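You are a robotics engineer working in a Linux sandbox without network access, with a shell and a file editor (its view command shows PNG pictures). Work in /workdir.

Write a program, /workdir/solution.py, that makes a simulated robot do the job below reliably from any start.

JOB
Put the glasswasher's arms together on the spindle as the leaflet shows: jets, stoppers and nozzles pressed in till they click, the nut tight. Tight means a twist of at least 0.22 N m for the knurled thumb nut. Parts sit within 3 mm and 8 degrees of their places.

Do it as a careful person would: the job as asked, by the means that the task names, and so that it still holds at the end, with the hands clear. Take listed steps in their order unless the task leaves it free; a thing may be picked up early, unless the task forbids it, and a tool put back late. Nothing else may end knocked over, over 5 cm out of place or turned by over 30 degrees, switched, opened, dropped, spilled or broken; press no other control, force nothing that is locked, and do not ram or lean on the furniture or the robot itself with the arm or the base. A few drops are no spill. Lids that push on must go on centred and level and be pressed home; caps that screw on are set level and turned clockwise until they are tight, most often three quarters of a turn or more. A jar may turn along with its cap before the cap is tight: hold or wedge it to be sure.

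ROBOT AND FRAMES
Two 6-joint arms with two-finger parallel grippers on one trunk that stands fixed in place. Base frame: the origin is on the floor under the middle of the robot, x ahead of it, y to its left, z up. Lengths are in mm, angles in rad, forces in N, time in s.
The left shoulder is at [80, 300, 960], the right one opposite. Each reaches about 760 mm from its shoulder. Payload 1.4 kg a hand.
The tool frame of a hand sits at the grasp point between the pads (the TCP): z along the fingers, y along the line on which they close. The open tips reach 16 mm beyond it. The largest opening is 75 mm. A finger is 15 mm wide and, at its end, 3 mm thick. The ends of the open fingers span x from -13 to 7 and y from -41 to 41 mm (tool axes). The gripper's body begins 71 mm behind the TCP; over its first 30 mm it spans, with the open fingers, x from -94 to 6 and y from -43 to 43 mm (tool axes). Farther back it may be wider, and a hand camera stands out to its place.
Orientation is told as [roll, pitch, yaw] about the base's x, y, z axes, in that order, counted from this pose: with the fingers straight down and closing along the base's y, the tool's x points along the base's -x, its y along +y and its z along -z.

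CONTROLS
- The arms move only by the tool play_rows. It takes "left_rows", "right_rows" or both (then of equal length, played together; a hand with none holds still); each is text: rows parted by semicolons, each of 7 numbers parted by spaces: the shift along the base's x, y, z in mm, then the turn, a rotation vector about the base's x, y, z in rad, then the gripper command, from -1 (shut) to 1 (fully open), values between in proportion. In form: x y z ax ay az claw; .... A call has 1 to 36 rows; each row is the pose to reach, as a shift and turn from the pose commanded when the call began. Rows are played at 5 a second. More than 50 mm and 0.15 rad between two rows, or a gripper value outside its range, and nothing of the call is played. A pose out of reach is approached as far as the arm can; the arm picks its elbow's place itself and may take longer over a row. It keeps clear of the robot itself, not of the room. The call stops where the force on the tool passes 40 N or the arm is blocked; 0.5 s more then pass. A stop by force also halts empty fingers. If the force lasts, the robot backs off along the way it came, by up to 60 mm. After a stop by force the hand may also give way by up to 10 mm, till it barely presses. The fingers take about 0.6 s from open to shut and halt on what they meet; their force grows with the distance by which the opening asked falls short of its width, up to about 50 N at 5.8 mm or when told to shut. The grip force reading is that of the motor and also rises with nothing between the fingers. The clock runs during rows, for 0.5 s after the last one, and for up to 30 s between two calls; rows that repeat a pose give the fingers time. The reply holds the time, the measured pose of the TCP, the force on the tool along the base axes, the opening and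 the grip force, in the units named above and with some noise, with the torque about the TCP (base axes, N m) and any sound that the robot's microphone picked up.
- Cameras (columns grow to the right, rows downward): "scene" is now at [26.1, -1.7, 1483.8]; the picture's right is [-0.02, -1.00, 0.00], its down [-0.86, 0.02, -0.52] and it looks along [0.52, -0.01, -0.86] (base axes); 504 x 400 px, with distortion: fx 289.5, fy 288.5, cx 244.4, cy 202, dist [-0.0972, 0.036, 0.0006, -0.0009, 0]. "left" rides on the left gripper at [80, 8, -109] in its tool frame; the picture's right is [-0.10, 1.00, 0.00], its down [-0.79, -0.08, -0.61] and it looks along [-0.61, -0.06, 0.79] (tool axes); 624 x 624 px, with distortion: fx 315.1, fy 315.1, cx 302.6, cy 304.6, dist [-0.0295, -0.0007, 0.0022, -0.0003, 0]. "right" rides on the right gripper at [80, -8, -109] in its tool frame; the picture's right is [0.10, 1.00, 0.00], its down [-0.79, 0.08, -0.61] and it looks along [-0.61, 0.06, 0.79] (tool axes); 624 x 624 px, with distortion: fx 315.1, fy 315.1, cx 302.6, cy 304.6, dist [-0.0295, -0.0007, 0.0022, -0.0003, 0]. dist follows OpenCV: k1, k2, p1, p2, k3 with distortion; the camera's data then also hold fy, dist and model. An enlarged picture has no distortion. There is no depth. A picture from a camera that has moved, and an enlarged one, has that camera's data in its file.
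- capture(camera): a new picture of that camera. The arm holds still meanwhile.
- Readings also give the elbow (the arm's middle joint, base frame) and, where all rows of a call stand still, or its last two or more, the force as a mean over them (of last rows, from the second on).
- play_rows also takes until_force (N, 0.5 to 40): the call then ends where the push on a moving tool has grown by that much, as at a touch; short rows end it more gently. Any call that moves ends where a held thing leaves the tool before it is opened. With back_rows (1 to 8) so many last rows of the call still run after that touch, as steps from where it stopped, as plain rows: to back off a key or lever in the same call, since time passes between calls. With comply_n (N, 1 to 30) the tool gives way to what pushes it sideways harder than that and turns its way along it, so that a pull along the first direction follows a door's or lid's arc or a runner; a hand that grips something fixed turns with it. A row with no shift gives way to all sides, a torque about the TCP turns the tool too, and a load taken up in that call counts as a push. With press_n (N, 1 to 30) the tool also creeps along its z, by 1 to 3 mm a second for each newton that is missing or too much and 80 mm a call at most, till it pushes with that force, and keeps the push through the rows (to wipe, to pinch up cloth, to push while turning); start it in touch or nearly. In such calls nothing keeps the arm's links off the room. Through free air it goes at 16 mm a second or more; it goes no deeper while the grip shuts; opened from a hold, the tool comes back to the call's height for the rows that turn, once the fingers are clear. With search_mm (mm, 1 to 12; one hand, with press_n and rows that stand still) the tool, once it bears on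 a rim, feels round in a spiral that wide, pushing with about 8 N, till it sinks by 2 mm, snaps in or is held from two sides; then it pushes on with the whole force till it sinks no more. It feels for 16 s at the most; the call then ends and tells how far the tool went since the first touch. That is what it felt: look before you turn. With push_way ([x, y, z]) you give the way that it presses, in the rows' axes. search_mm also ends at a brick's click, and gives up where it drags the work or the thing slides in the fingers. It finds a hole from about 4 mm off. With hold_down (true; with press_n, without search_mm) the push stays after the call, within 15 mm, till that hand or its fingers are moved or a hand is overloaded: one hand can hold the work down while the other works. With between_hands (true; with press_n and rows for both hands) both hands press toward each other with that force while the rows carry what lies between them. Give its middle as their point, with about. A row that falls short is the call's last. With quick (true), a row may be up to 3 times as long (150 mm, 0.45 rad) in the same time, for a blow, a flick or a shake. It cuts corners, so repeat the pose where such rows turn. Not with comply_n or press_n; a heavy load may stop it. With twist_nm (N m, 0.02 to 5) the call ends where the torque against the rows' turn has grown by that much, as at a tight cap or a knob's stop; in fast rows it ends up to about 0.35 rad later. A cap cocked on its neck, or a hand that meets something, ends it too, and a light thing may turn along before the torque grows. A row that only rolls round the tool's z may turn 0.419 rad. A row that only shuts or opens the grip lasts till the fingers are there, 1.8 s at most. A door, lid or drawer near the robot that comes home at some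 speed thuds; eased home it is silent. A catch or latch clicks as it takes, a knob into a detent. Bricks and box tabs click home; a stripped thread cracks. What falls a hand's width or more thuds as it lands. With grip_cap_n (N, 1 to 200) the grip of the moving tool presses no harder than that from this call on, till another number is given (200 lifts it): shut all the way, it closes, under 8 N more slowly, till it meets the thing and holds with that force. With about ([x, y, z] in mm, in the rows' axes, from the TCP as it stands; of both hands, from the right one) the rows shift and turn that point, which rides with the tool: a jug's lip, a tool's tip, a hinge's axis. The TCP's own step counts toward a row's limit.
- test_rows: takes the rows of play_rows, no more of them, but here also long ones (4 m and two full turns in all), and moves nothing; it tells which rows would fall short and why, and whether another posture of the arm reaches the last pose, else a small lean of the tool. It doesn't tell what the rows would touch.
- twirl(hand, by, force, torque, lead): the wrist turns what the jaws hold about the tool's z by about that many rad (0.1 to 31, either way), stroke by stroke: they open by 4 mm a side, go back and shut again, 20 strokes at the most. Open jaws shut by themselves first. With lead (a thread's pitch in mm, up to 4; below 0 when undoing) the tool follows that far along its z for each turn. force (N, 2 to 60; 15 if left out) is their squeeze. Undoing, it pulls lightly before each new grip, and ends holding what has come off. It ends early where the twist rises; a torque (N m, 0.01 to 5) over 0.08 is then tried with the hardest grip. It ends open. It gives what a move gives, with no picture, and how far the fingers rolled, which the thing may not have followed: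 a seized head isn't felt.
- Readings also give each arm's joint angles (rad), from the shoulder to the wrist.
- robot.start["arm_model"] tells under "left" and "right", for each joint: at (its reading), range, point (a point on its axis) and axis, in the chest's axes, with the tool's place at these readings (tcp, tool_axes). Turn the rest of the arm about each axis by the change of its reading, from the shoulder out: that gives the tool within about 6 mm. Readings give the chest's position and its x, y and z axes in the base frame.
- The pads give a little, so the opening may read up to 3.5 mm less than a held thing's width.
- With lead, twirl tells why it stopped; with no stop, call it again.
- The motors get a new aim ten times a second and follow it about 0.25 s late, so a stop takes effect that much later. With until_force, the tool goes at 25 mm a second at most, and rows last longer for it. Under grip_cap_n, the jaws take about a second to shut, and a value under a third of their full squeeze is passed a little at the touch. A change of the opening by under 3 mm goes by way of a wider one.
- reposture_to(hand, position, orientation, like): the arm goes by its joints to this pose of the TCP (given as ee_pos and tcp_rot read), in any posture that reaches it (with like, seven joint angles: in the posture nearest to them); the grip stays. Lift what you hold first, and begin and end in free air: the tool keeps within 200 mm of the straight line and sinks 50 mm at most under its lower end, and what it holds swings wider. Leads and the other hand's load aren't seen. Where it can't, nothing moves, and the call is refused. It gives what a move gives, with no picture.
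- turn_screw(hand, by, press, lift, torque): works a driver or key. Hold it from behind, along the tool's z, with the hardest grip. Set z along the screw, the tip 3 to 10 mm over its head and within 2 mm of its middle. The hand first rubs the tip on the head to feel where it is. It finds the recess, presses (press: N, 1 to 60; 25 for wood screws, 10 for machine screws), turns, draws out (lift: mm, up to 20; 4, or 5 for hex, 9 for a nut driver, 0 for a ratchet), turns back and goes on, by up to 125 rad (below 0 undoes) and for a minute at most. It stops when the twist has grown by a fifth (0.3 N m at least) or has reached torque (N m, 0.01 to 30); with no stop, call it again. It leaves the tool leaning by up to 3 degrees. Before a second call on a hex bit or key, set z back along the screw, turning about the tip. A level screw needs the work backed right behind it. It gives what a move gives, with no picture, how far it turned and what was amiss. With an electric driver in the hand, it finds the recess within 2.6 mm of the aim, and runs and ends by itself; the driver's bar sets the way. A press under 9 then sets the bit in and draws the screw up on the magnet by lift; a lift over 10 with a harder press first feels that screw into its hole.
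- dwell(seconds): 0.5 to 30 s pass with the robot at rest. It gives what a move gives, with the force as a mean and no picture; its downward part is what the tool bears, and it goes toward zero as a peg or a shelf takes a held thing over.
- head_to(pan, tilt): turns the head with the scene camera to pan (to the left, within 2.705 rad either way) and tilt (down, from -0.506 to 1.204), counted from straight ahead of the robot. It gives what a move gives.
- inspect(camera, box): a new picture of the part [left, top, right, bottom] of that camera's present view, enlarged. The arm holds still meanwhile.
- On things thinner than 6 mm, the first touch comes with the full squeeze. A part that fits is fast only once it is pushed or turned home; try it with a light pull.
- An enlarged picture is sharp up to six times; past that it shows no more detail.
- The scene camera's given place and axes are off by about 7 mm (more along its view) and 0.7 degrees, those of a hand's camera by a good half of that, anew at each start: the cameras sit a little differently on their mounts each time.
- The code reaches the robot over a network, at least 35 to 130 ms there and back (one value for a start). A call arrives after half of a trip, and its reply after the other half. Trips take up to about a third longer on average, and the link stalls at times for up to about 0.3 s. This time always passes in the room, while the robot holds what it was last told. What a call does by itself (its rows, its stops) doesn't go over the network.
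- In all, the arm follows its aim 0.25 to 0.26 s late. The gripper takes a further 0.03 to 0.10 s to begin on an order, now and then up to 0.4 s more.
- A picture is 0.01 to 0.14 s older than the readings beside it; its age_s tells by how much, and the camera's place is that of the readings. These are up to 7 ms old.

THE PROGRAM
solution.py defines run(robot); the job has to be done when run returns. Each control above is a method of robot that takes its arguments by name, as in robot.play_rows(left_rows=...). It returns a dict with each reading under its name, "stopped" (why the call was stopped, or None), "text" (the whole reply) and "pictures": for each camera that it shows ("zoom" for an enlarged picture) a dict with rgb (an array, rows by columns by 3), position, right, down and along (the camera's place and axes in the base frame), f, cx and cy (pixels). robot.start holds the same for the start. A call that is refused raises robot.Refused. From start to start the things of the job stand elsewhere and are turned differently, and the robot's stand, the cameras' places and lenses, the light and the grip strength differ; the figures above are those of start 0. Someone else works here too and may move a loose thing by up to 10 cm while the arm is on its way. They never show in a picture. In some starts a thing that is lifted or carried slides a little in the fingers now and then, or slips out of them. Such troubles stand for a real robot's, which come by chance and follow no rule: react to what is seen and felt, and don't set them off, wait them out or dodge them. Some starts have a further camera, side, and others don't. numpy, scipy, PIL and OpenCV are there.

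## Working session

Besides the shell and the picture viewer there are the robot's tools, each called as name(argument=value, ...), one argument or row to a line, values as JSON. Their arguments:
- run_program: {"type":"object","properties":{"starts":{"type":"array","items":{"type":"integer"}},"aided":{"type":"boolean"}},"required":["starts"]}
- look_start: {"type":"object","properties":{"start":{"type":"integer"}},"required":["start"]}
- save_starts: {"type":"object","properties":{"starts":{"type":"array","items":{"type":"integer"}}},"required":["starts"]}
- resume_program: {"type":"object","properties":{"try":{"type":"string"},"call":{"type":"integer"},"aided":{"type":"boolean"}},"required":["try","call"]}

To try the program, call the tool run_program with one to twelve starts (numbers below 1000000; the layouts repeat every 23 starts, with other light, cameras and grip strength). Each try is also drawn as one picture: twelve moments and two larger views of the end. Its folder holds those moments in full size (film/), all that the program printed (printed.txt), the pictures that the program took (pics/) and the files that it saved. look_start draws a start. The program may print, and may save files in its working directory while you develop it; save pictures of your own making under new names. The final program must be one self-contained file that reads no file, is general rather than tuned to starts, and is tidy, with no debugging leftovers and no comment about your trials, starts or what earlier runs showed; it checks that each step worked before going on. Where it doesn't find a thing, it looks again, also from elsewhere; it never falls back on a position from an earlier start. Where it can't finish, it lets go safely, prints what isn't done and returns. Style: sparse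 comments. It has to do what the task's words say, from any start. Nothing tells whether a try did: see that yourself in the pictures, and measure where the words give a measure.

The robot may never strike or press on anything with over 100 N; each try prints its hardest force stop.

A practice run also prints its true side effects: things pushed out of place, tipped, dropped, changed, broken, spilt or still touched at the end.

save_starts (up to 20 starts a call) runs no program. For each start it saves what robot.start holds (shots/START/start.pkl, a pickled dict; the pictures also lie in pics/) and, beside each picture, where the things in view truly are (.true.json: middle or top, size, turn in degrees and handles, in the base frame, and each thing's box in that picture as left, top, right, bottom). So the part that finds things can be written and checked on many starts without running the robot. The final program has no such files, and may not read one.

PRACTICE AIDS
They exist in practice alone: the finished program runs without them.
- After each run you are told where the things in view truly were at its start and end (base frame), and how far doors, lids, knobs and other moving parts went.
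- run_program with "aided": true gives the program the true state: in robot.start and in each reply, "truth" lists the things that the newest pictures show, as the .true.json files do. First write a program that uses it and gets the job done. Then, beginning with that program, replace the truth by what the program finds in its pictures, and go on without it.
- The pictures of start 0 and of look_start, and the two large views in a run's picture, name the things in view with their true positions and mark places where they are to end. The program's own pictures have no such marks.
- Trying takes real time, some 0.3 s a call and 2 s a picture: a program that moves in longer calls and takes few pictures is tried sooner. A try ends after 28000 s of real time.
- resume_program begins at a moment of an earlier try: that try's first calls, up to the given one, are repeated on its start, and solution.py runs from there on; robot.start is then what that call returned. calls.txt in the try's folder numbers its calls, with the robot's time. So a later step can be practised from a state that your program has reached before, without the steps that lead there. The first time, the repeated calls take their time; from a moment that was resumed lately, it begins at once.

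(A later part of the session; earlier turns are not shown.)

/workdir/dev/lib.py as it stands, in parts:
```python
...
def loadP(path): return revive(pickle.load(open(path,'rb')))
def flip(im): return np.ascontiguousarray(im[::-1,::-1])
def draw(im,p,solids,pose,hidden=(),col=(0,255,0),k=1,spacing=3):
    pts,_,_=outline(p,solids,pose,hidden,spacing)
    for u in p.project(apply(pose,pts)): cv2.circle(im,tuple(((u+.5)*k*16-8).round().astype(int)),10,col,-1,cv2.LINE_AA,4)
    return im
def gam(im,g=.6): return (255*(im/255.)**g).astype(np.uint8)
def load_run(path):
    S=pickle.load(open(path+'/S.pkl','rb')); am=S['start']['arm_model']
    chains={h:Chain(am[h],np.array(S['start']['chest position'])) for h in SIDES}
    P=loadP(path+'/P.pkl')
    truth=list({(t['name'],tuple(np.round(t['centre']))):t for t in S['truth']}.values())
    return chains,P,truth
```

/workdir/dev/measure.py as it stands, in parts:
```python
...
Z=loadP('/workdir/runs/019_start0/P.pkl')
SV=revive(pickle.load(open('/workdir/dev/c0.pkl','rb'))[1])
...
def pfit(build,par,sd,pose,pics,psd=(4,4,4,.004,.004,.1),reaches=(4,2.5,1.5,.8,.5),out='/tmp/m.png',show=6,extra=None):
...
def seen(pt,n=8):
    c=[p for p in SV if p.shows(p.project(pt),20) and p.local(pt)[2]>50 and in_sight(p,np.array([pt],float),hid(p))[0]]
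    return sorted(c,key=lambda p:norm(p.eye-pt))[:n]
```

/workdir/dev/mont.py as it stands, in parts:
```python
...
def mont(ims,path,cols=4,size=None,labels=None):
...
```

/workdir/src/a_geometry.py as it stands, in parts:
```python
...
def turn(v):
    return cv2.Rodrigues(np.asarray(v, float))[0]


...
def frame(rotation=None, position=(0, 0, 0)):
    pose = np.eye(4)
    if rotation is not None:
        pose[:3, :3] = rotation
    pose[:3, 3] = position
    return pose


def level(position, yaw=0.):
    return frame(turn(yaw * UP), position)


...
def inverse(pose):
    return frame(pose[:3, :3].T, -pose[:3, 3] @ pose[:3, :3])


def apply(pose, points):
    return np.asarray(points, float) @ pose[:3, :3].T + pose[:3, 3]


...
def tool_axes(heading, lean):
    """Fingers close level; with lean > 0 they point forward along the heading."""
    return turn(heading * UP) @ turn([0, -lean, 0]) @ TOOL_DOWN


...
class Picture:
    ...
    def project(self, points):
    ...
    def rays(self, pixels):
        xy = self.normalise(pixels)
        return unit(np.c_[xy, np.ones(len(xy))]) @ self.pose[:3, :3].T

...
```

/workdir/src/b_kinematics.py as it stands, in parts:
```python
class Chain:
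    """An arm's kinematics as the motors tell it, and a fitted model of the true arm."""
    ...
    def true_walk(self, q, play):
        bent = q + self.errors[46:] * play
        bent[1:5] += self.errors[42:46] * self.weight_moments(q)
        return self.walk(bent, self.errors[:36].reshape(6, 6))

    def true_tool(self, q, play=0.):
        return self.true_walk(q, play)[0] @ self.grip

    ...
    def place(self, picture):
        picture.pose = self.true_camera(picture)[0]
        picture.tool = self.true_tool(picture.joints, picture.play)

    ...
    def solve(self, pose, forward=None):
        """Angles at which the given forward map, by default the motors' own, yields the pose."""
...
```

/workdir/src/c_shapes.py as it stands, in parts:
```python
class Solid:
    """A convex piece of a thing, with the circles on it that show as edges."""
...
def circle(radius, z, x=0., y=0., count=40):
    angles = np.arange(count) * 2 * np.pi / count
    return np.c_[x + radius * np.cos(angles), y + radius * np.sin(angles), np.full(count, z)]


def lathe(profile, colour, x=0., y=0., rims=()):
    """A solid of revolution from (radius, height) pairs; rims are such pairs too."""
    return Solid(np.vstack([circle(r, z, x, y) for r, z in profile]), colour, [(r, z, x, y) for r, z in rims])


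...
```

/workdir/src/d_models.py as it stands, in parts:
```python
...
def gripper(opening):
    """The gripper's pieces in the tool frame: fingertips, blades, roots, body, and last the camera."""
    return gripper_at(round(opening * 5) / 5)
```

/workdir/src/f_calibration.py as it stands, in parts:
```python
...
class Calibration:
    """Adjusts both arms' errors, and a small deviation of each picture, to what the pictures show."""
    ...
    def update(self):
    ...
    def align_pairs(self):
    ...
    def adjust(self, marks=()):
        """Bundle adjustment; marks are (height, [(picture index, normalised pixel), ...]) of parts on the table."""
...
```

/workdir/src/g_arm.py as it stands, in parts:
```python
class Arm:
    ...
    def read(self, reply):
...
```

View /tmp/m.png

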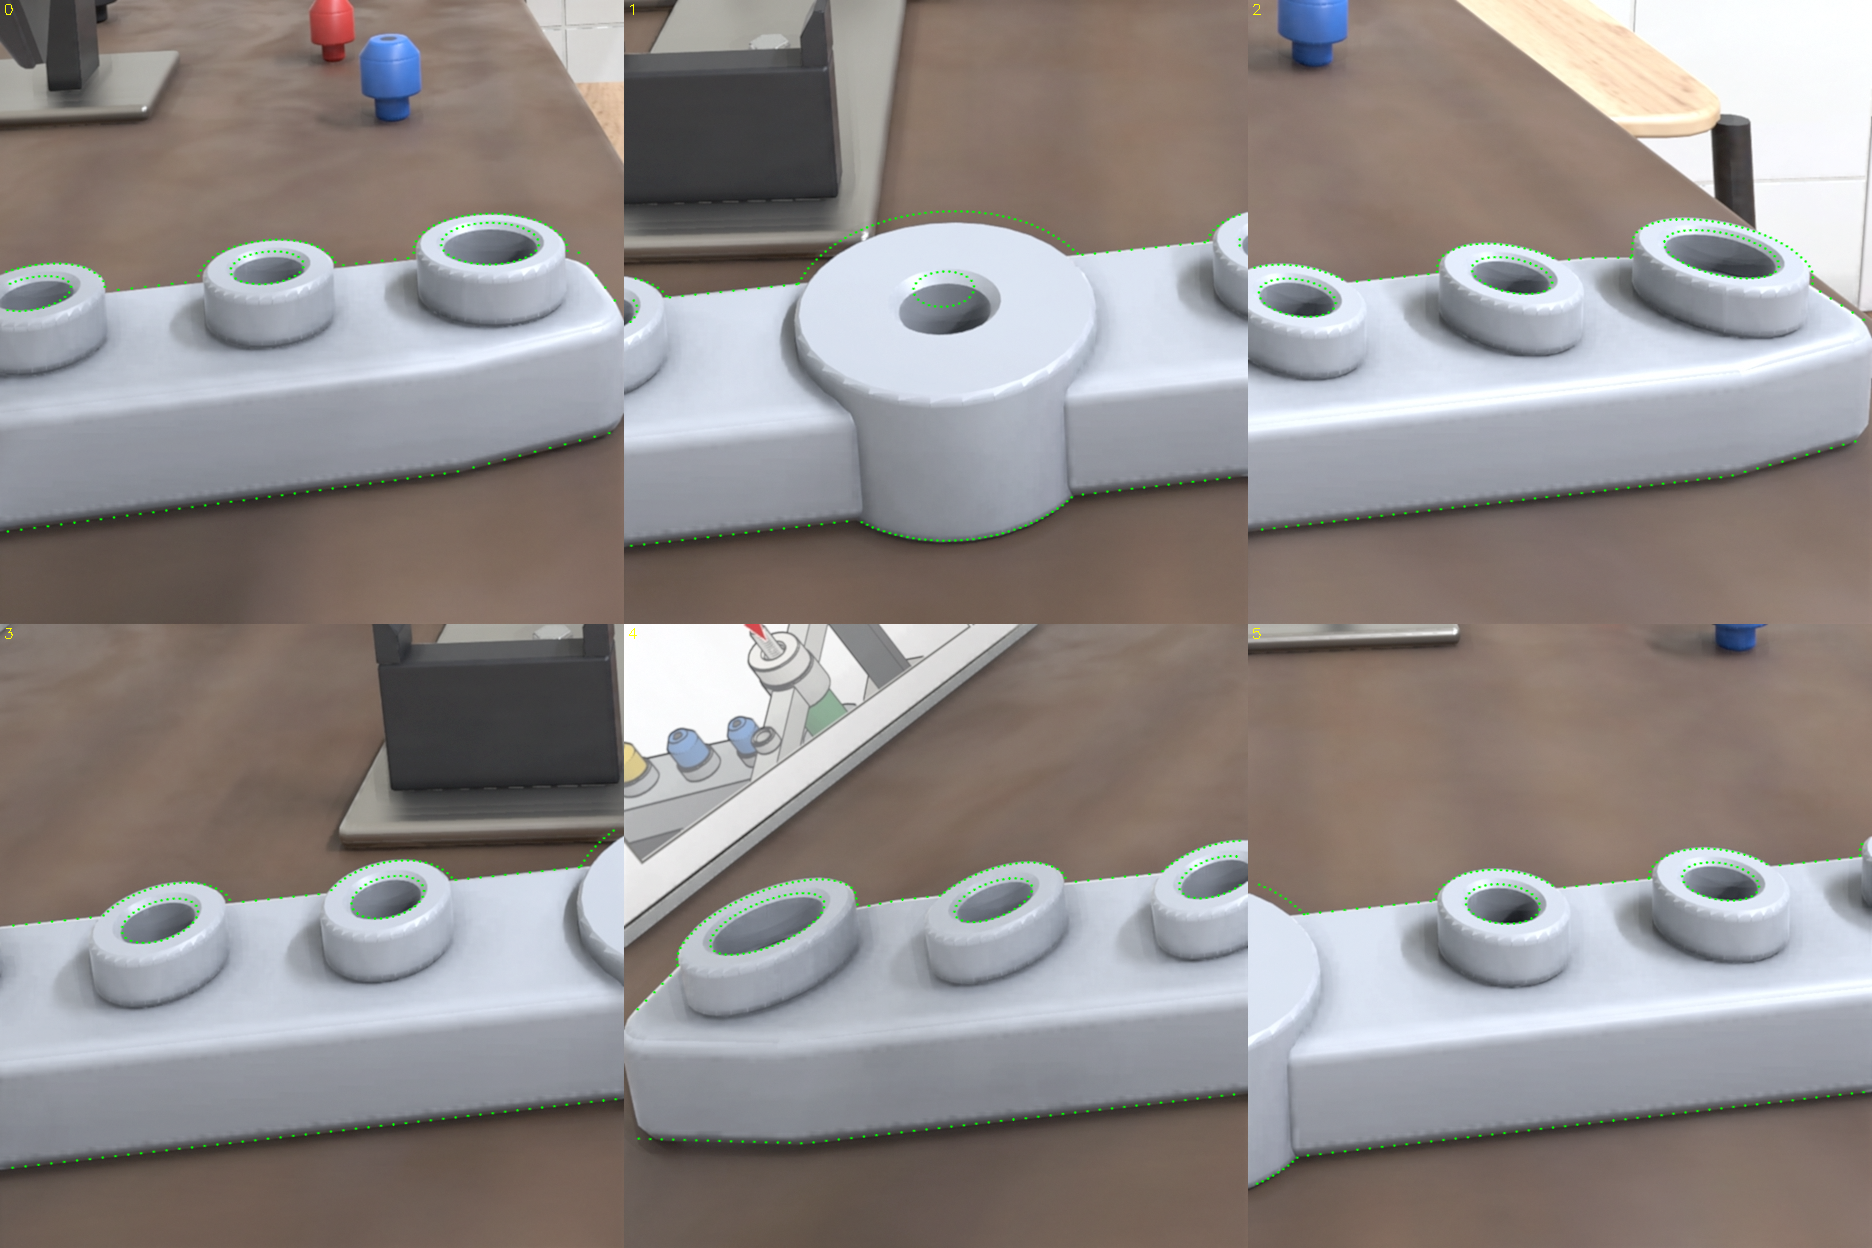

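View /tmp/m2.png

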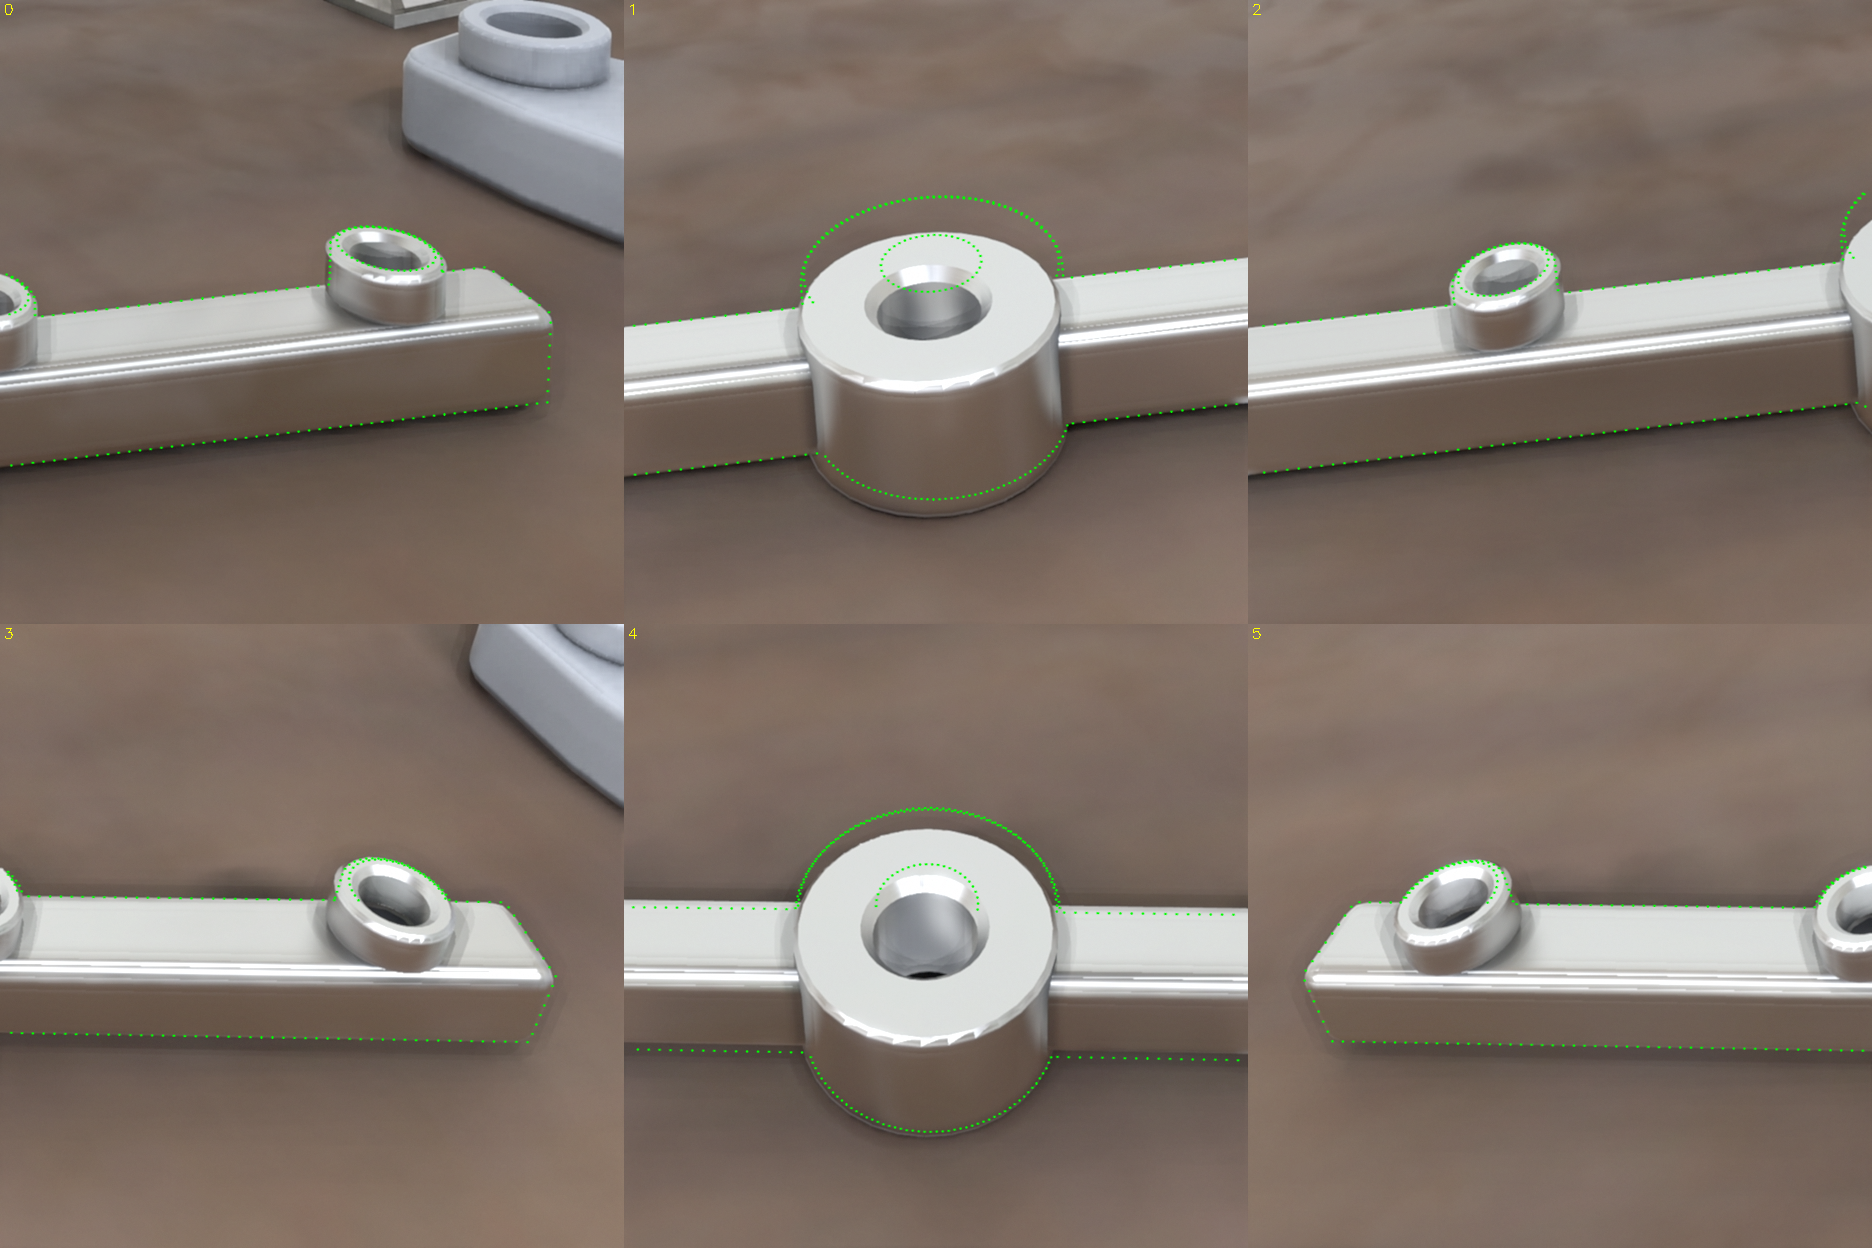

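```bash
cd /workdir; cat > /tmp/a.py <<'EOF'
exec(open('/workdir/dev/measure.py').read())
def wash(L,w,z0,T,x1,we,rh,H,s1,s2,s3,s4,rs,re,hs,rb,rbe,bore):
    c='grey'; k=1.4
    out=[Solid([((x-d*(x==L))*s,(y-d)*t,z) for x,y in((x1,w),(L,we)) for s in(-1,1) for t in(-1,1) for z,d in((z0,k),(z0+k,0),(T-k,0),(T,k))],c),lathe([(rh-.6,0),(rh,.6),(rh,H-.6),(rh-.6,H)],c,rims=[(bore,H-1.5)])]
    for s in(-1,1):
        for x,r,b in((s1,rs,rb),(s2,rs,rb),(s3,rs,rb),(s4,re,rbe)): out.append(lathe([(r,T),(r,hs-.6),(r-.6,hs)],c,x=s*x,rims=[(b,hs-1.4)]))
    return out
par=dict(L=167,w=17,z0=0,T=18,x1=140,we=11.5,rh=22,H=20,s1=50,s2=83.4,s3=116.8,s4=150,rs=9.5,re=11.3,hs=25,rb=5,rbe=6.8,bore=6.5)
pics=[Z[i] for i in(39,35,8,36,37,34,40,33,6)]+seen(vec(500,152,760),4)
par,pose=pfit(wash,par,{k:1. for k in par},level((498,152.5,739.7),8.3*DEG),pics,psd=(3,3,1,.002,.002,.03),reaches=(2,1.5,1.,.7),show=3)
EOF
cat > /tmp/b.py <<'EOF'
exec(open('/workdir/dev/measure.py').read())
def rinse(L,w,z0,T,rh,H,s1,s2,rs,hs,rb,bore):
    c='';k=1.
    out=[Solid([((L-d)*s,(w-d)*t,z) for s in(-1,1) for t in(-1,1) for z,d in((z0,k),(z0+k,0),(T-k,0),(T,k))],c),lathe([(rh-.6,0),(rh,.6),(rh,H-.6),(rh-.6,H)],c,rims=[(bore,H-1.5)])]
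    for s in(-1,1):
        for x in(s1,s2): out.append(lathe([(rs,T),(rs,hs-.6),(rs-.6,hs)],c,x=s*x,rims=[(rb,hs-1.4)]))
    return out
par=dict(L=135,w=7,z0=2,T=16,rh=17,H=18,s1=62,s2=117,rs=7.2,hs=22.5,rb=4,bore=6.5)
pics=[Z[i] for i in(42,44,50,45,48,52,43,46,49,51)]+seen(vec(628,362,760),5)
par,pose=pfit(rinse,par,{k:1. for k in par},level((628,362.6,738.),77.3*DEG),pics,psd=(3,3,1,.002,.002,.03),reaches=(2.5,2,1.5,1.,.7),out='/tmp/m2.png',show=3)
EOF
(python /tmp/a.py & python /tmp/b.py; wait) 2>&1 | grep -v Warn; python -c "
import cv2,numpy as np
cv2.imwrite('/tmp/m.png',np.vstack([cv2.imread('/tmp/m.png')[100:600],cv2.imread('/tmp/m2.png')[150:580]]))"
```

```text
{'L': '135.82~0.18', 'w': '6.59~0.04', 'z0': '2.39~0.08', 'T': '15.84~0.08', 'rh': '17.19~0.05', 'H': '18.11~0.11', 's1': '60.80~0.09', 's2': '116.50~0.16', 'rs': '6.52~0.03', 'hs': '23.75~0.08', 'rb': '4.18~0.03', 'bore': '6.88~0.09'}
pose [627.36 363.09 738.11] [ 0.04  0.16 77.28] off 0.21
{'L': '168.77~0.16', 'w': '18.86~0.10', 'z0': '1.84~0.10', 'T': '16.28~0.10', 'x1': '138.71~0.51', 'we': '13.61~0.18', 'rh': '22.02~0.08', 'H': '21.90~0.11', 's1': '50.01~0.07', 's2': '83.22~0.07', 's3': '116.22~0.09', 's4': '149.40~0.10', 'rs': '8.69~0.04', 're': '10.24~0.07', 'hs': '26.42~0.08', 'rb': '4.93~0.02', 'rbe': '6.68~0.04', 'bore': '6.64~0.05'}
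pose [497.75 153.65 740.2 ] [0.04 0.13 8.41] off 0.54
```

View /tmp/m.png

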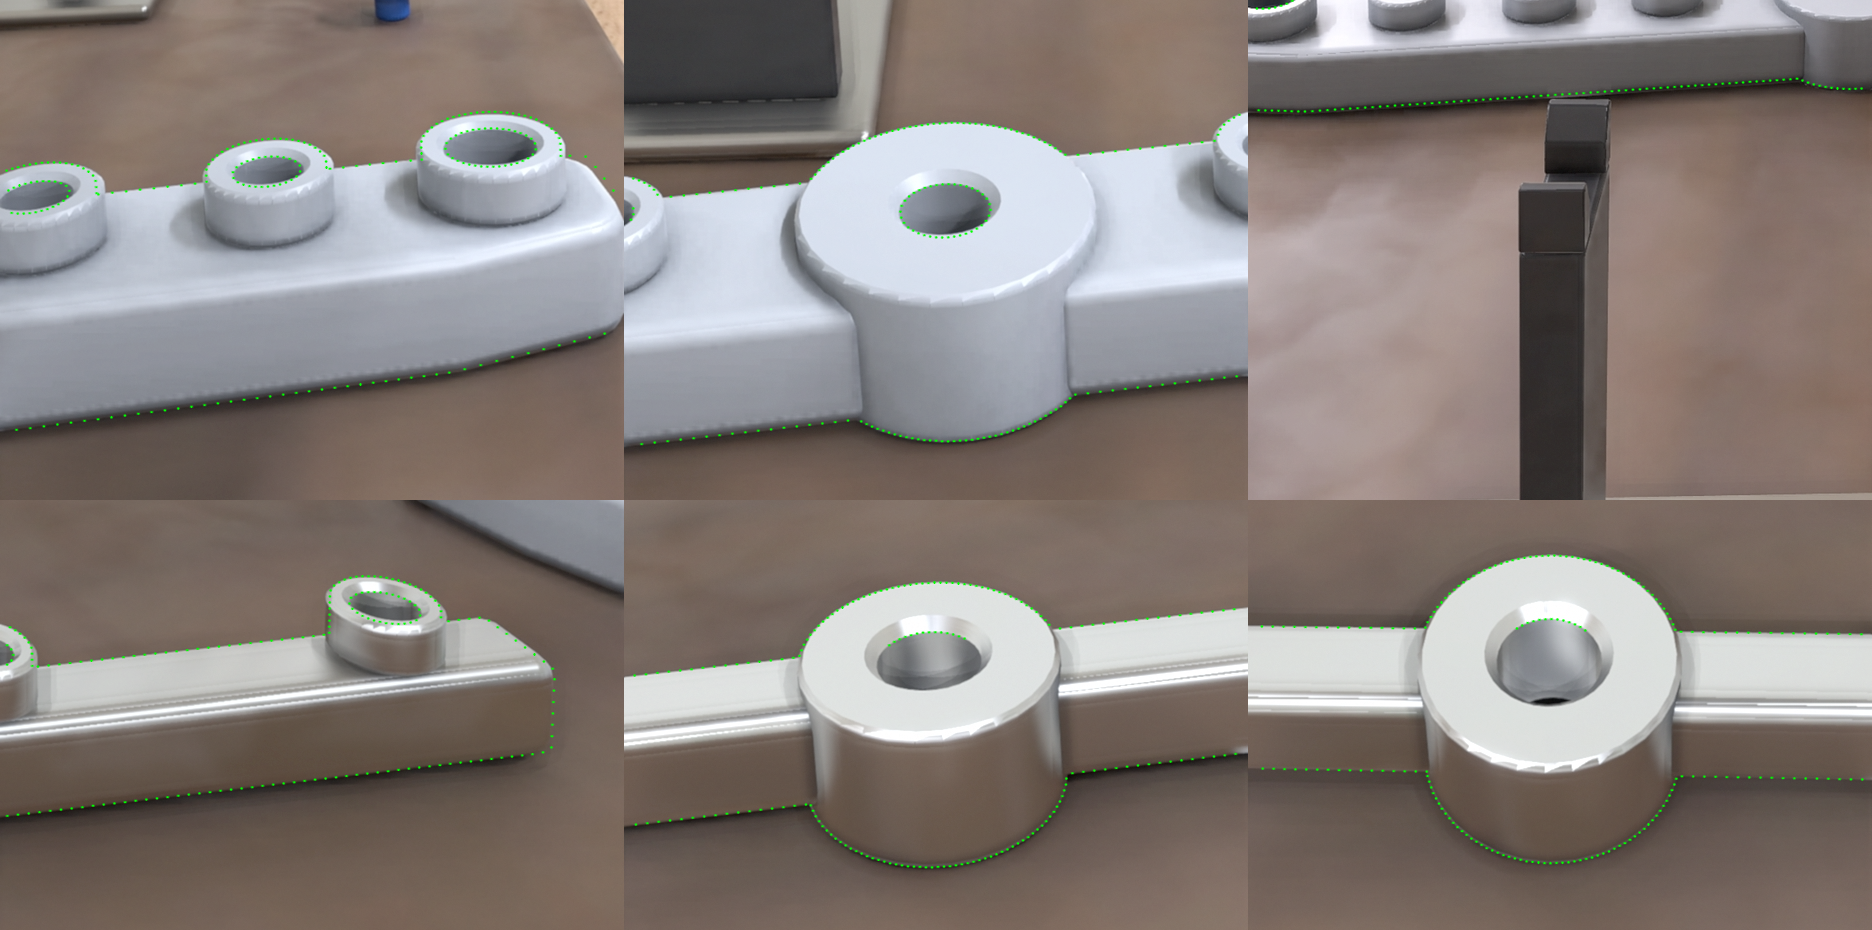

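```bash
cd /workdir; cat > /tmp/a.py <<'EOF'
exec(open('/workdir/dev/measure.py').read())
def rack(a,b,H): return [box((-a,a),(-b,b),(0,H),'white')]
par,pose=pfit(rack,dict(a=83,b=103,H=20),dict(a=5,b=5,H=2),level((522,-367,739.7),0),seen(vec(520,-370,760),8),psd=(5,5,.1,.002,.002,.03),reaches=(5,3,2,1.),out=None)
mont([flip(SV[i].rgb) for i in(1,6,8,10,19,23)],'/tmp/m.png',3,624)
# leaflet points from SIFT cloud
chains,P,truth=load_run('runs/018_start0')
S=[p for p in P if p.tag=='survey']
c=Calibration(chains,S); c.align_pairs(); X=c.adjust()
L=X[(X[:,0]>680)&(X[:,0]<950)&(X[:,2]>750)&(X[:,2]<1100)&(np.abs(X[:,1]+60)<260)]
A=np.c_[np.ones(len(L)),L[:,1]+60,L[:,2]-740]; w=np.ones(len(L))
for _ in range(10):
    k=np.linalg.lstsq(A*w[:,None],L[:,0]*w,rcond=None)[0]; w=1/(1+(A@k-L[:,0])**2/4)
print(len(L),k,np.arctan(k[2])/DEG,L[w>.5].min(0),L[w>.5].max(0))
EOF
python /tmp/a.py 2>&1 | grep -v Warn
```

```text
{'a': '79.81~0.17', 'b': '101.72~0.27', 'H': '19.55~0.44'}
pose [ 520.92 -367.22  739.75] [0.06 0.07 0.31] off 0.16
390 [694.21   0.01   0.58] 30.161507250951736 [ 699.89 -266.14  751.73] [824.59 133.94 965.26]
```

View /tmp/m.png

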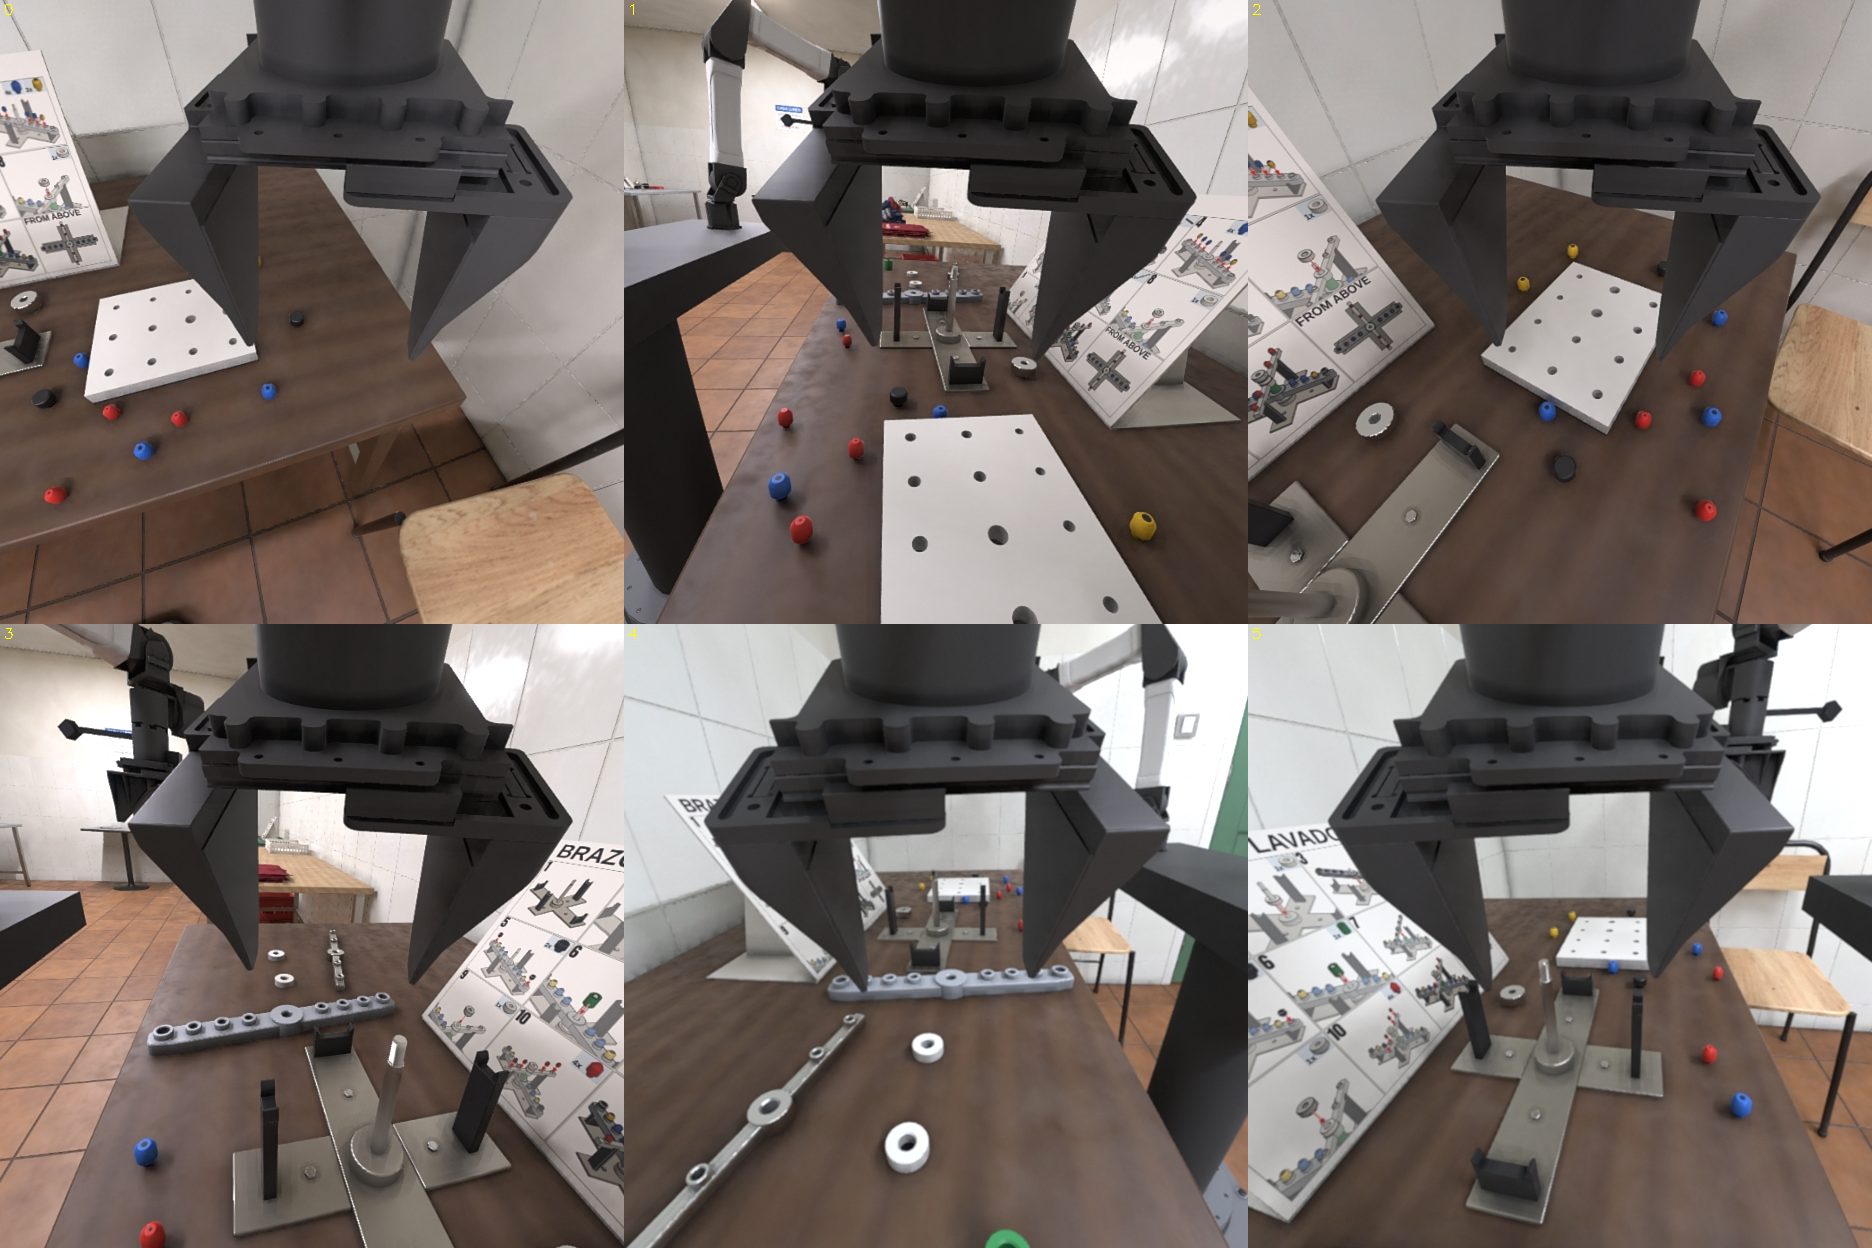

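```bash
cd /workdir; cat > /tmp/a.py <<'EOF'
exec(open('/workdir/dev/measure.py').read())
P=loadP('runs/017_start0/P.pkl')
cs=pickle.load(open('dev/c0.pkl','rb'))[0]
am=pickle.load(open('runs/018_start0/S.pkl','rb'))['start']['arm_model']
ch={h:Chain(am[h],vec(0,0,960)) for h in SIDES}
O=[p for p in P if p.tag=='other']
old=ch['right']; 
ims=[]
for p in O[:4]:
    q=old.solve(p.other['right'],old.true_tool)
    n={h:Chain(am[h],vec(0,0,960)) for h in SIDES}
    for h in n: n[h].__dict__.update(cs[h])
    n['left'].place(p); T=n['right'].true_tool(q)
    cube=Solid(apply(frame(turn([0,-37.7*DEG,0]),[88,-8,-119.5]),box((-12,12),(-12,12),(-12,12),'').points),'')
    im=gam(p.rgb).copy(); im=cv2.resize(im,None,fx=2,fy=2,interpolation=cv2.INTER_CUBIC)
    for s in gripper(75)[6:9]+[cube]:
        s=copy(s); s.colour=''
        draw(im,p,[s],T,k=2,spacing=3)
    _,ax,pts,_=n['right'].true_walk(q,0)
    print(apply(inverse(T),pts))
    for u in p.project(pts): cv2.circle(im,tuple((2*u).astype(int)),6,(255,0,0),-1)
    c=(2*p.project(apply(T,[0,0,-130]))).astype(int); c=np.clip(c,312,1248-312)
    ims.append(flip(im[c[1]-312:c[1]+312,c[0]-312:c[0]+312]))
mont(ims,'/tmp/m.png',4,480)
# platform corner from two survey pictures
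def tri(*obs):
    o=np.array([SV[i].eye for i,_ in obs]); r=np.array([SV[i].rays([623-np.array(u)])[0] for i,u in obs]); return o,r
for i,u in((6,(0,252)),(6,(95,228)),(6,(0,318)),(10,(0,268)),(10,(80,268)),(19,(500,245)),(19,(623,290)),(23,(560,250))):
    o,r=tri((i,u)); print(i,u,o[0],[ (z,(o[0]+r[0]*(z-o[0,2])/r[0,2]).round()) for z in(860,890)])
EOF
python /tmp/a.py 2>&1 | grep -v Warn
```

```text
[[ 346.97 -164.48    3.63]
 [ 328.85 -156.04  -37.26]
 [ 190.09  -94.19 -253.19]
 [ -43.02    1.31 -240.12]
 [ -80.15   14.86 -166.09]
 [ -43.51   -0.02 -130.92]]
[[ 346.97 -164.48    3.63]
 [ 328.85 -156.04  -37.26]
 [ 190.09  -94.19 -253.19]
 [ -43.02    1.31 -240.12]
 [ -80.15   14.86 -166.09]
 [ -43.51   -0.02 -130.92]]
[[  30.56 -384.09   -1.3 ]
 [  27.35 -364.15  -42.09]
 [   7.43 -244.22 -276.45]
 [ -42.4     0.38 -240.12]
 [ -51.48   38.76 -166.05]
 [ -43.51   -0.02 -130.92]]
[[ 170.49  344.36    3.73]
 [ 159.34  327.83  -37.18]
 [  85.41  215.49 -264.38]
 [ -44.68    0.73 -240.12]
 [ -63.88  -33.88 -166.13]
 [ -43.51   -0.02 -130.92]]
6 (0, 252) [ 443.83 -524.16  978.52] [(860, array([ 49.,   2., 860.])), (890, array([ 149., -131.,  890.]))]
6 (95, 228) [ 443.83 -524.16  978.52] [(860, array([ 51., 290., 860.])), (890, array([151.,  84., 890.]))]
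6 (0, 318) [ 443.83 -524.16  978.52] [(860, array([ 222., -248.,  860.])), (890, array([ 278., -318.,  890.]))]
10 (0, 268) [ 441.71 -200.15 1004.73] [(860, array([ 45., 420., 860.])), (890, array([127., 291., 890.]))]
10 (80, 268) [ 441.71 -200.15 1004.73] [(860, array([165., 424., 860.])), (890, array([223., 294., 890.]))]
19 (500, 245) [453.43 521.8  978.79] [(860, array([207., -70., 860.])), (890, array([269.,  80., 890.]))]
19 (623, 290) [453.43 521.8  978.79] [(860, array([172., 174., 860.])), (890, array([243., 262., 890.]))]
23 (560, 250) [ 452.94  204.78 1007.51] [(860, array([ 166., -431.,  860.])), (890, array([ 225., -302.,  890.]))]
```

View /tmp/m.png

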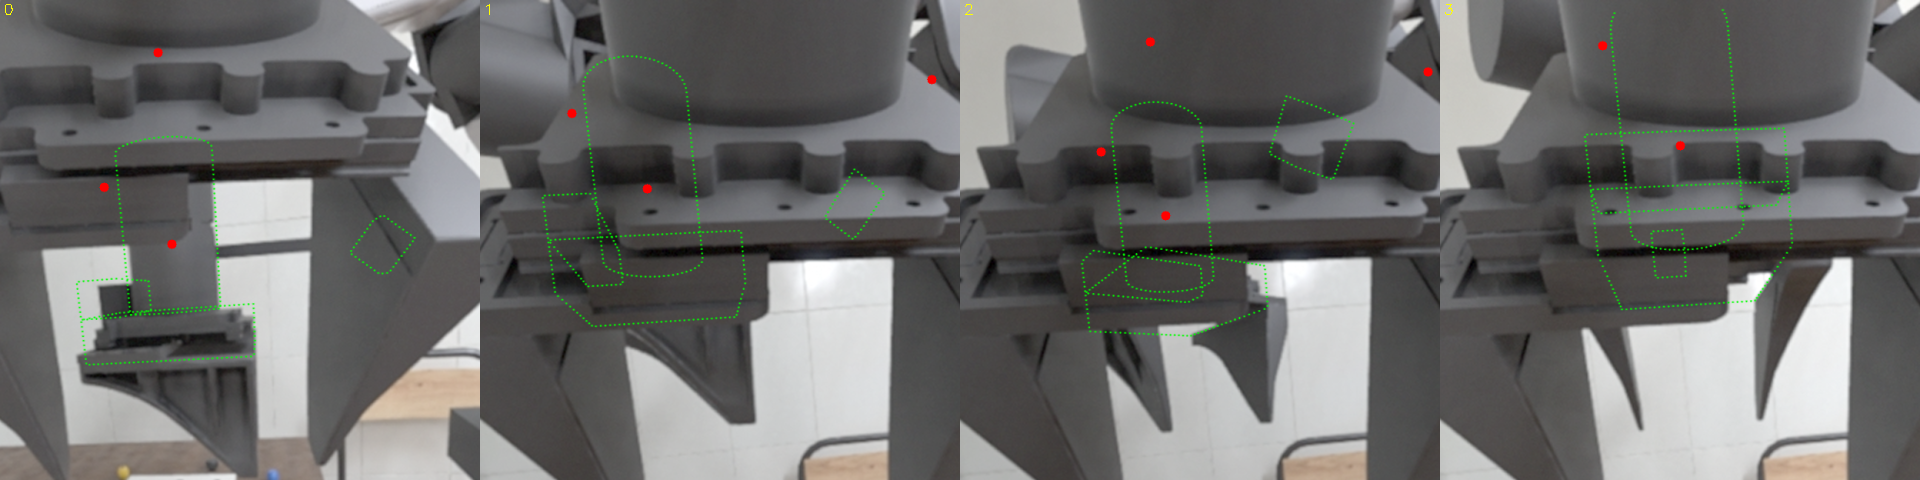

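```bash
cd /workdir; cat > /tmp/a.py <<'EOF'
exec(open('/workdir/dev/measure.py').read())
ims=[]
for i,sg in((10,1),(23,-1)):
    p=SV[i]; T=frame(tool_axes(0,0),[250,sg*480,1000])
    cube=Solid(apply(frame(turn([0,-37.7*DEG,0]),[88,8*sg,-119.5]),box((-12,12),(-12,12),(-12,12),'').points),'')
    im=cv2.resize(gam(p.rgb),None,fx=4,fy=4,interpolation=cv2.INTER_CUBIC)
    for s in gripper(75)[6:9]+[cube]:
        s=copy(s); s.colour=''
        draw(im,p,[s],T,k=4,spacing=2)
    c=(4*p.project(apply(T,[0,0,-130]))).astype(int); c=np.clip(c,400,2496-400)
    ims.append(flip(im[c[1]-400:c[1]+400,c[0]-400:c[0]+400]))
mont(ims,'/tmp/m.png',2,600)
EOF
python /tmp/a.py 2>&1 | grep -v Warn
```

```text
(no output)
```

View /tmp/m.png

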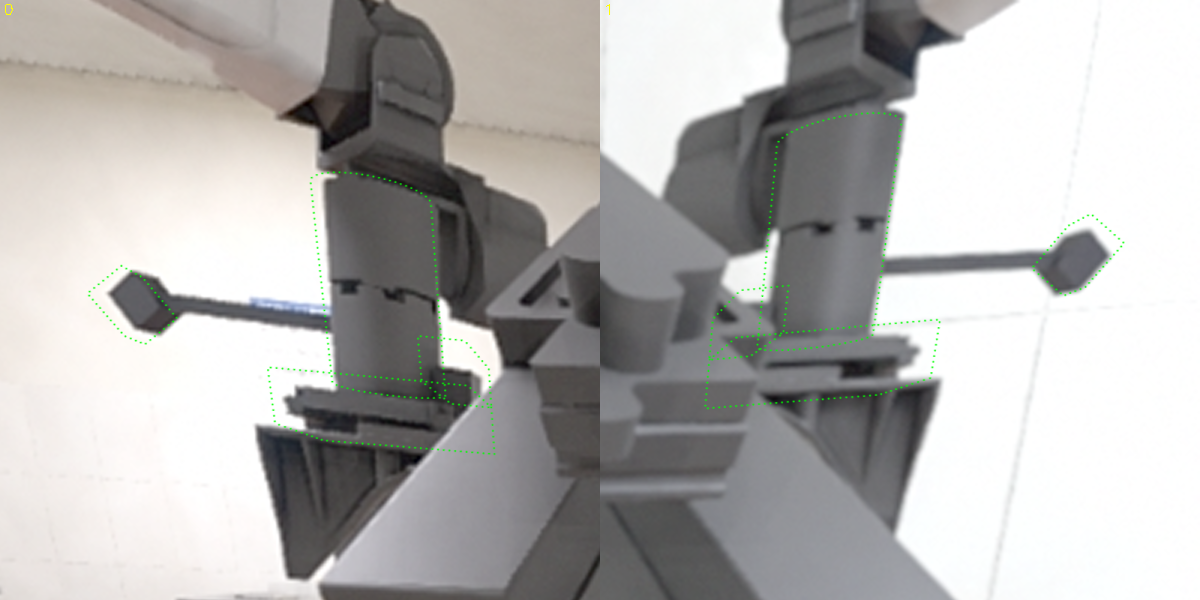

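```bash
cd /workdir
cat > /tmp/a.py <<'EOF'
import json,glob
for s in range(20):
    T={}
    for f in glob.glob(f'/workdir/shots/{s}/pics/*.true.json'):
        d=json.load(open(f)); d=d if isinstance(d,list) else d.get('things',d)
        for t in d: T[(t['name'],tuple(t['centre']))]=t
    odd=[(t['name'],t['centre'],t['tilt'],t['foot_top_z']) for t in T.values() if t.get('tilt',0)>2 or t['foot_top_z'][0]>741]
    big={t['name'].split()[1]:(t['centre'][:2],t['yaw']) for t in T.values() if 'arm' in t['name'] or 'nut' in t['name']}
    print(s,len(T),big,'\n   ',odd)
EOF
python /tmp/a.py
```

```text
0 16 {'wash': ([500.0, 148.0], 8.0), 'rinse': ([630.0, 358.0], 77.0), 'thumb': ([637.0, -158.0], -1.0)} 
    []
1 16 {'wash': ([528.0, 250.0], -20.0), 'rinse': ([499.0, 371.0], -1.0), 'thumb': ([390.0, 49.0], 100.0)} 
    [('blue wash jet', [544.0, 0.0, 756.0], 0, [745.0, 766.0])]
2 16 {'wash': ([521.0, 443.0], 0.0), 'rinse': ([507.0, 206.0], -44.0), 'thumb': ([396.0, 35.0], 88.0)} 
    [('blue wash jet', [474.0, -45.0, 756.0], 0, [745.0, 766.0])]
3 16 {'wash': ([555.0, 251.0], 1.0), 'rinse': ([587.0, 337.0], 6.0), 'thumb': ([427.0, 133.0], 167.0)} 
    [('blue wash jet', [587.0, -84.0, 756.0], 0, [745.0, 766.0])]
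4 16 {'wash': ([557.0, 188.0], -2.0), 'rinse': ([708.0, 376.0], -107.0), 'thumb': ([384.0, -280.0], 133.0)} 
    [('blue wash jet', [529.0, -169.0, 756.0], 0, [745.0, 766.0])]
5 16 {'wash': ([589.0, 39.0], -166.0), 'rinse': ([441.0, 142.0], 179.0), 'thumb': ([644.0, -308.0], 69.0)} 
    [('blue wash jet', [479.0, -241.0, 753.0], 90, [741.0, 764.0])]
6 16 {'wash': ([599.0, 205.0], 6.0), 'rinse': ([627.0, 284.0], 3.0), 'thumb': ([419.0, 76.0], -110.0)} 
    [('blue wash jet', [469.0, -67.0, 756.0], 0, [745.0, 766.0]), ('red rinse nozzle', [529.0, -91.0, 756.0], 0, [745.0, 766.0])]
7 16 {'wash': ([525.0, 235.0], 0.0), 'rinse': ([482.0, 312.0], 175.0), 'thumb': ([443.0, -75.0], -59.0)} 
    []
8 16 {'wash': ([539.0, 242.0], 13.0), 'rinse': ([670.0, 464.0], -123.0), 'thumb': ([462.0, -26.0], 177.0)} 
    []
9 16 {'wash': ([562.0, 79.0], 5.0), 'rinse': ([493.0, 263.0], 159.0), 'thumb': ([378.0, -107.0], -71.0)} 
    [('yellow wash jet', [547.0, -267.0, 756.0], 0, [745.0, 766.0]), ('blue wash jet', [650.0, -157.0, 756.0], 0, [745.0, 766.0]), ('end stopper', [387.0, -466.0, 749.0], 180, [740.0, 759.0]), ('red rinse nozzle', [542.0, -227.0, 756.0], 0, [745.0, 766.0])]
10 16 {'wash': ([513.0, 252.0], -2.0), 'rinse': ([498.0, 327.0], 2.0), 'thumb': ([365.0, 10.0], 112.0)} 
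    [('red rinse nozzle', [535.0, 33.0, 756.0], 0, [745.0, 766.0])]
11 16 {'wash': ([550.0, 238.0], -175.0), 'rinse': ([545.0, 352.0], 15.0), 'thumb': ([411.0, -85.0], -14.0)} 
    [('yellow wash jet', [434.0, -265.0, 763.0], 6, [751.0, 774.0]), ('red rinse nozzle', [572.0, -86.0, 756.0], 0, [745.0, 766.0])]
12 16 {'wash': ([552.0, 214.0], 172.0), 'rinse': ([558.0, 308.0], -1.0), 'thumb': ([629.0, -148.0], -62.0)} 
    []
13 16 {'wash': ([525.0, 155.0], -165.0), 'rinse': ([656.0, 272.0], -8.0), 'thumb': ([396.0, -137.0], 102.0)} 
    [('blue wash jet', [462.0, -300.0, 763.0], 5, [751.0, 774.0])]
14 16 {'wash': ([493.0, 145.0], -160.0), 'rinse': ([472.0, 280.0], 6.0), 'thumb': ([363.0, -143.0], -84.0)} 
    [('blue wash jet', [512.0, -51.0, 756.0], 0, [745.0, 766.0]), ('blue wash jet', [547.0, -80.0, 756.0], 0, [745.0, 766.0]), ('end stopper', [551.0, -132.0, 754.0], 0, [745.0, 764.0])]
15 16 {'wash': ([527.0, 254.0], -6.0), 'rinse': ([523.0, 358.0], 0.0), 'thumb': ([657.0, -40.0], 51.0)} 
    [('yellow wash jet', [529.0, -115.0, 748.0], 90, [738.0, 758.0]), ('blue wash jet', [519.0, 120.0, 753.0], 90, [743.0, 763.0])]
16 16 {'wash': ([539.0, 77.0], 19.0), 'rinse': ([590.0, 216.0], -1.0), 'thumb': ([369.0, -236.0], 87.0)} 
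    [('blue wash jet', [547.0, -157.0, 756.0], 0, [745.0, 766.0]), ('blue wash jet', [501.0, -119.0, 756.0], 0, [745.0, 766.0]), ('red rinse nozzle', [585.0, -91.0, 756.0], 0, [745.0, 766.0])]
17 16 {'wash': ([342.0, 66.0], -88.0), 'rinse': ([547.0, 307.0], -16.0), 'thumb': ([353.0, -407.0], 103.0)} 
    [('blue wash jet', [554.0, 34.0, 756.0], 0, [745.0, 766.0])]
18 16 {'wash': ([383.0, -3.0], -93.0), 'rinse': ([717.0, 218.0], 177.0), 'thumb': ([488.0, -246.0], 148.0)} 
    [('yellow wash jet', [503.0, -46.0, 756.0], 0, [745.0, 766.0]), ('yellow wash jet', [688.0, -429.0, 748.0], 90, [738.0, 758.0]), ('red rinse nozzle', [546.0, -168.0, 756.0], 0, [745.0, 766.0])]
19 16 {'wash': ([524.0, 182.0], -6.0), 'rinse': ([508.0, 257.0], 0.0), 'thumb': ([638.0, -212.0], -90.0)} 
    [('blue wash jet', [547.0, -140.0, 756.0], 0, [745.0, 766.0])]
```

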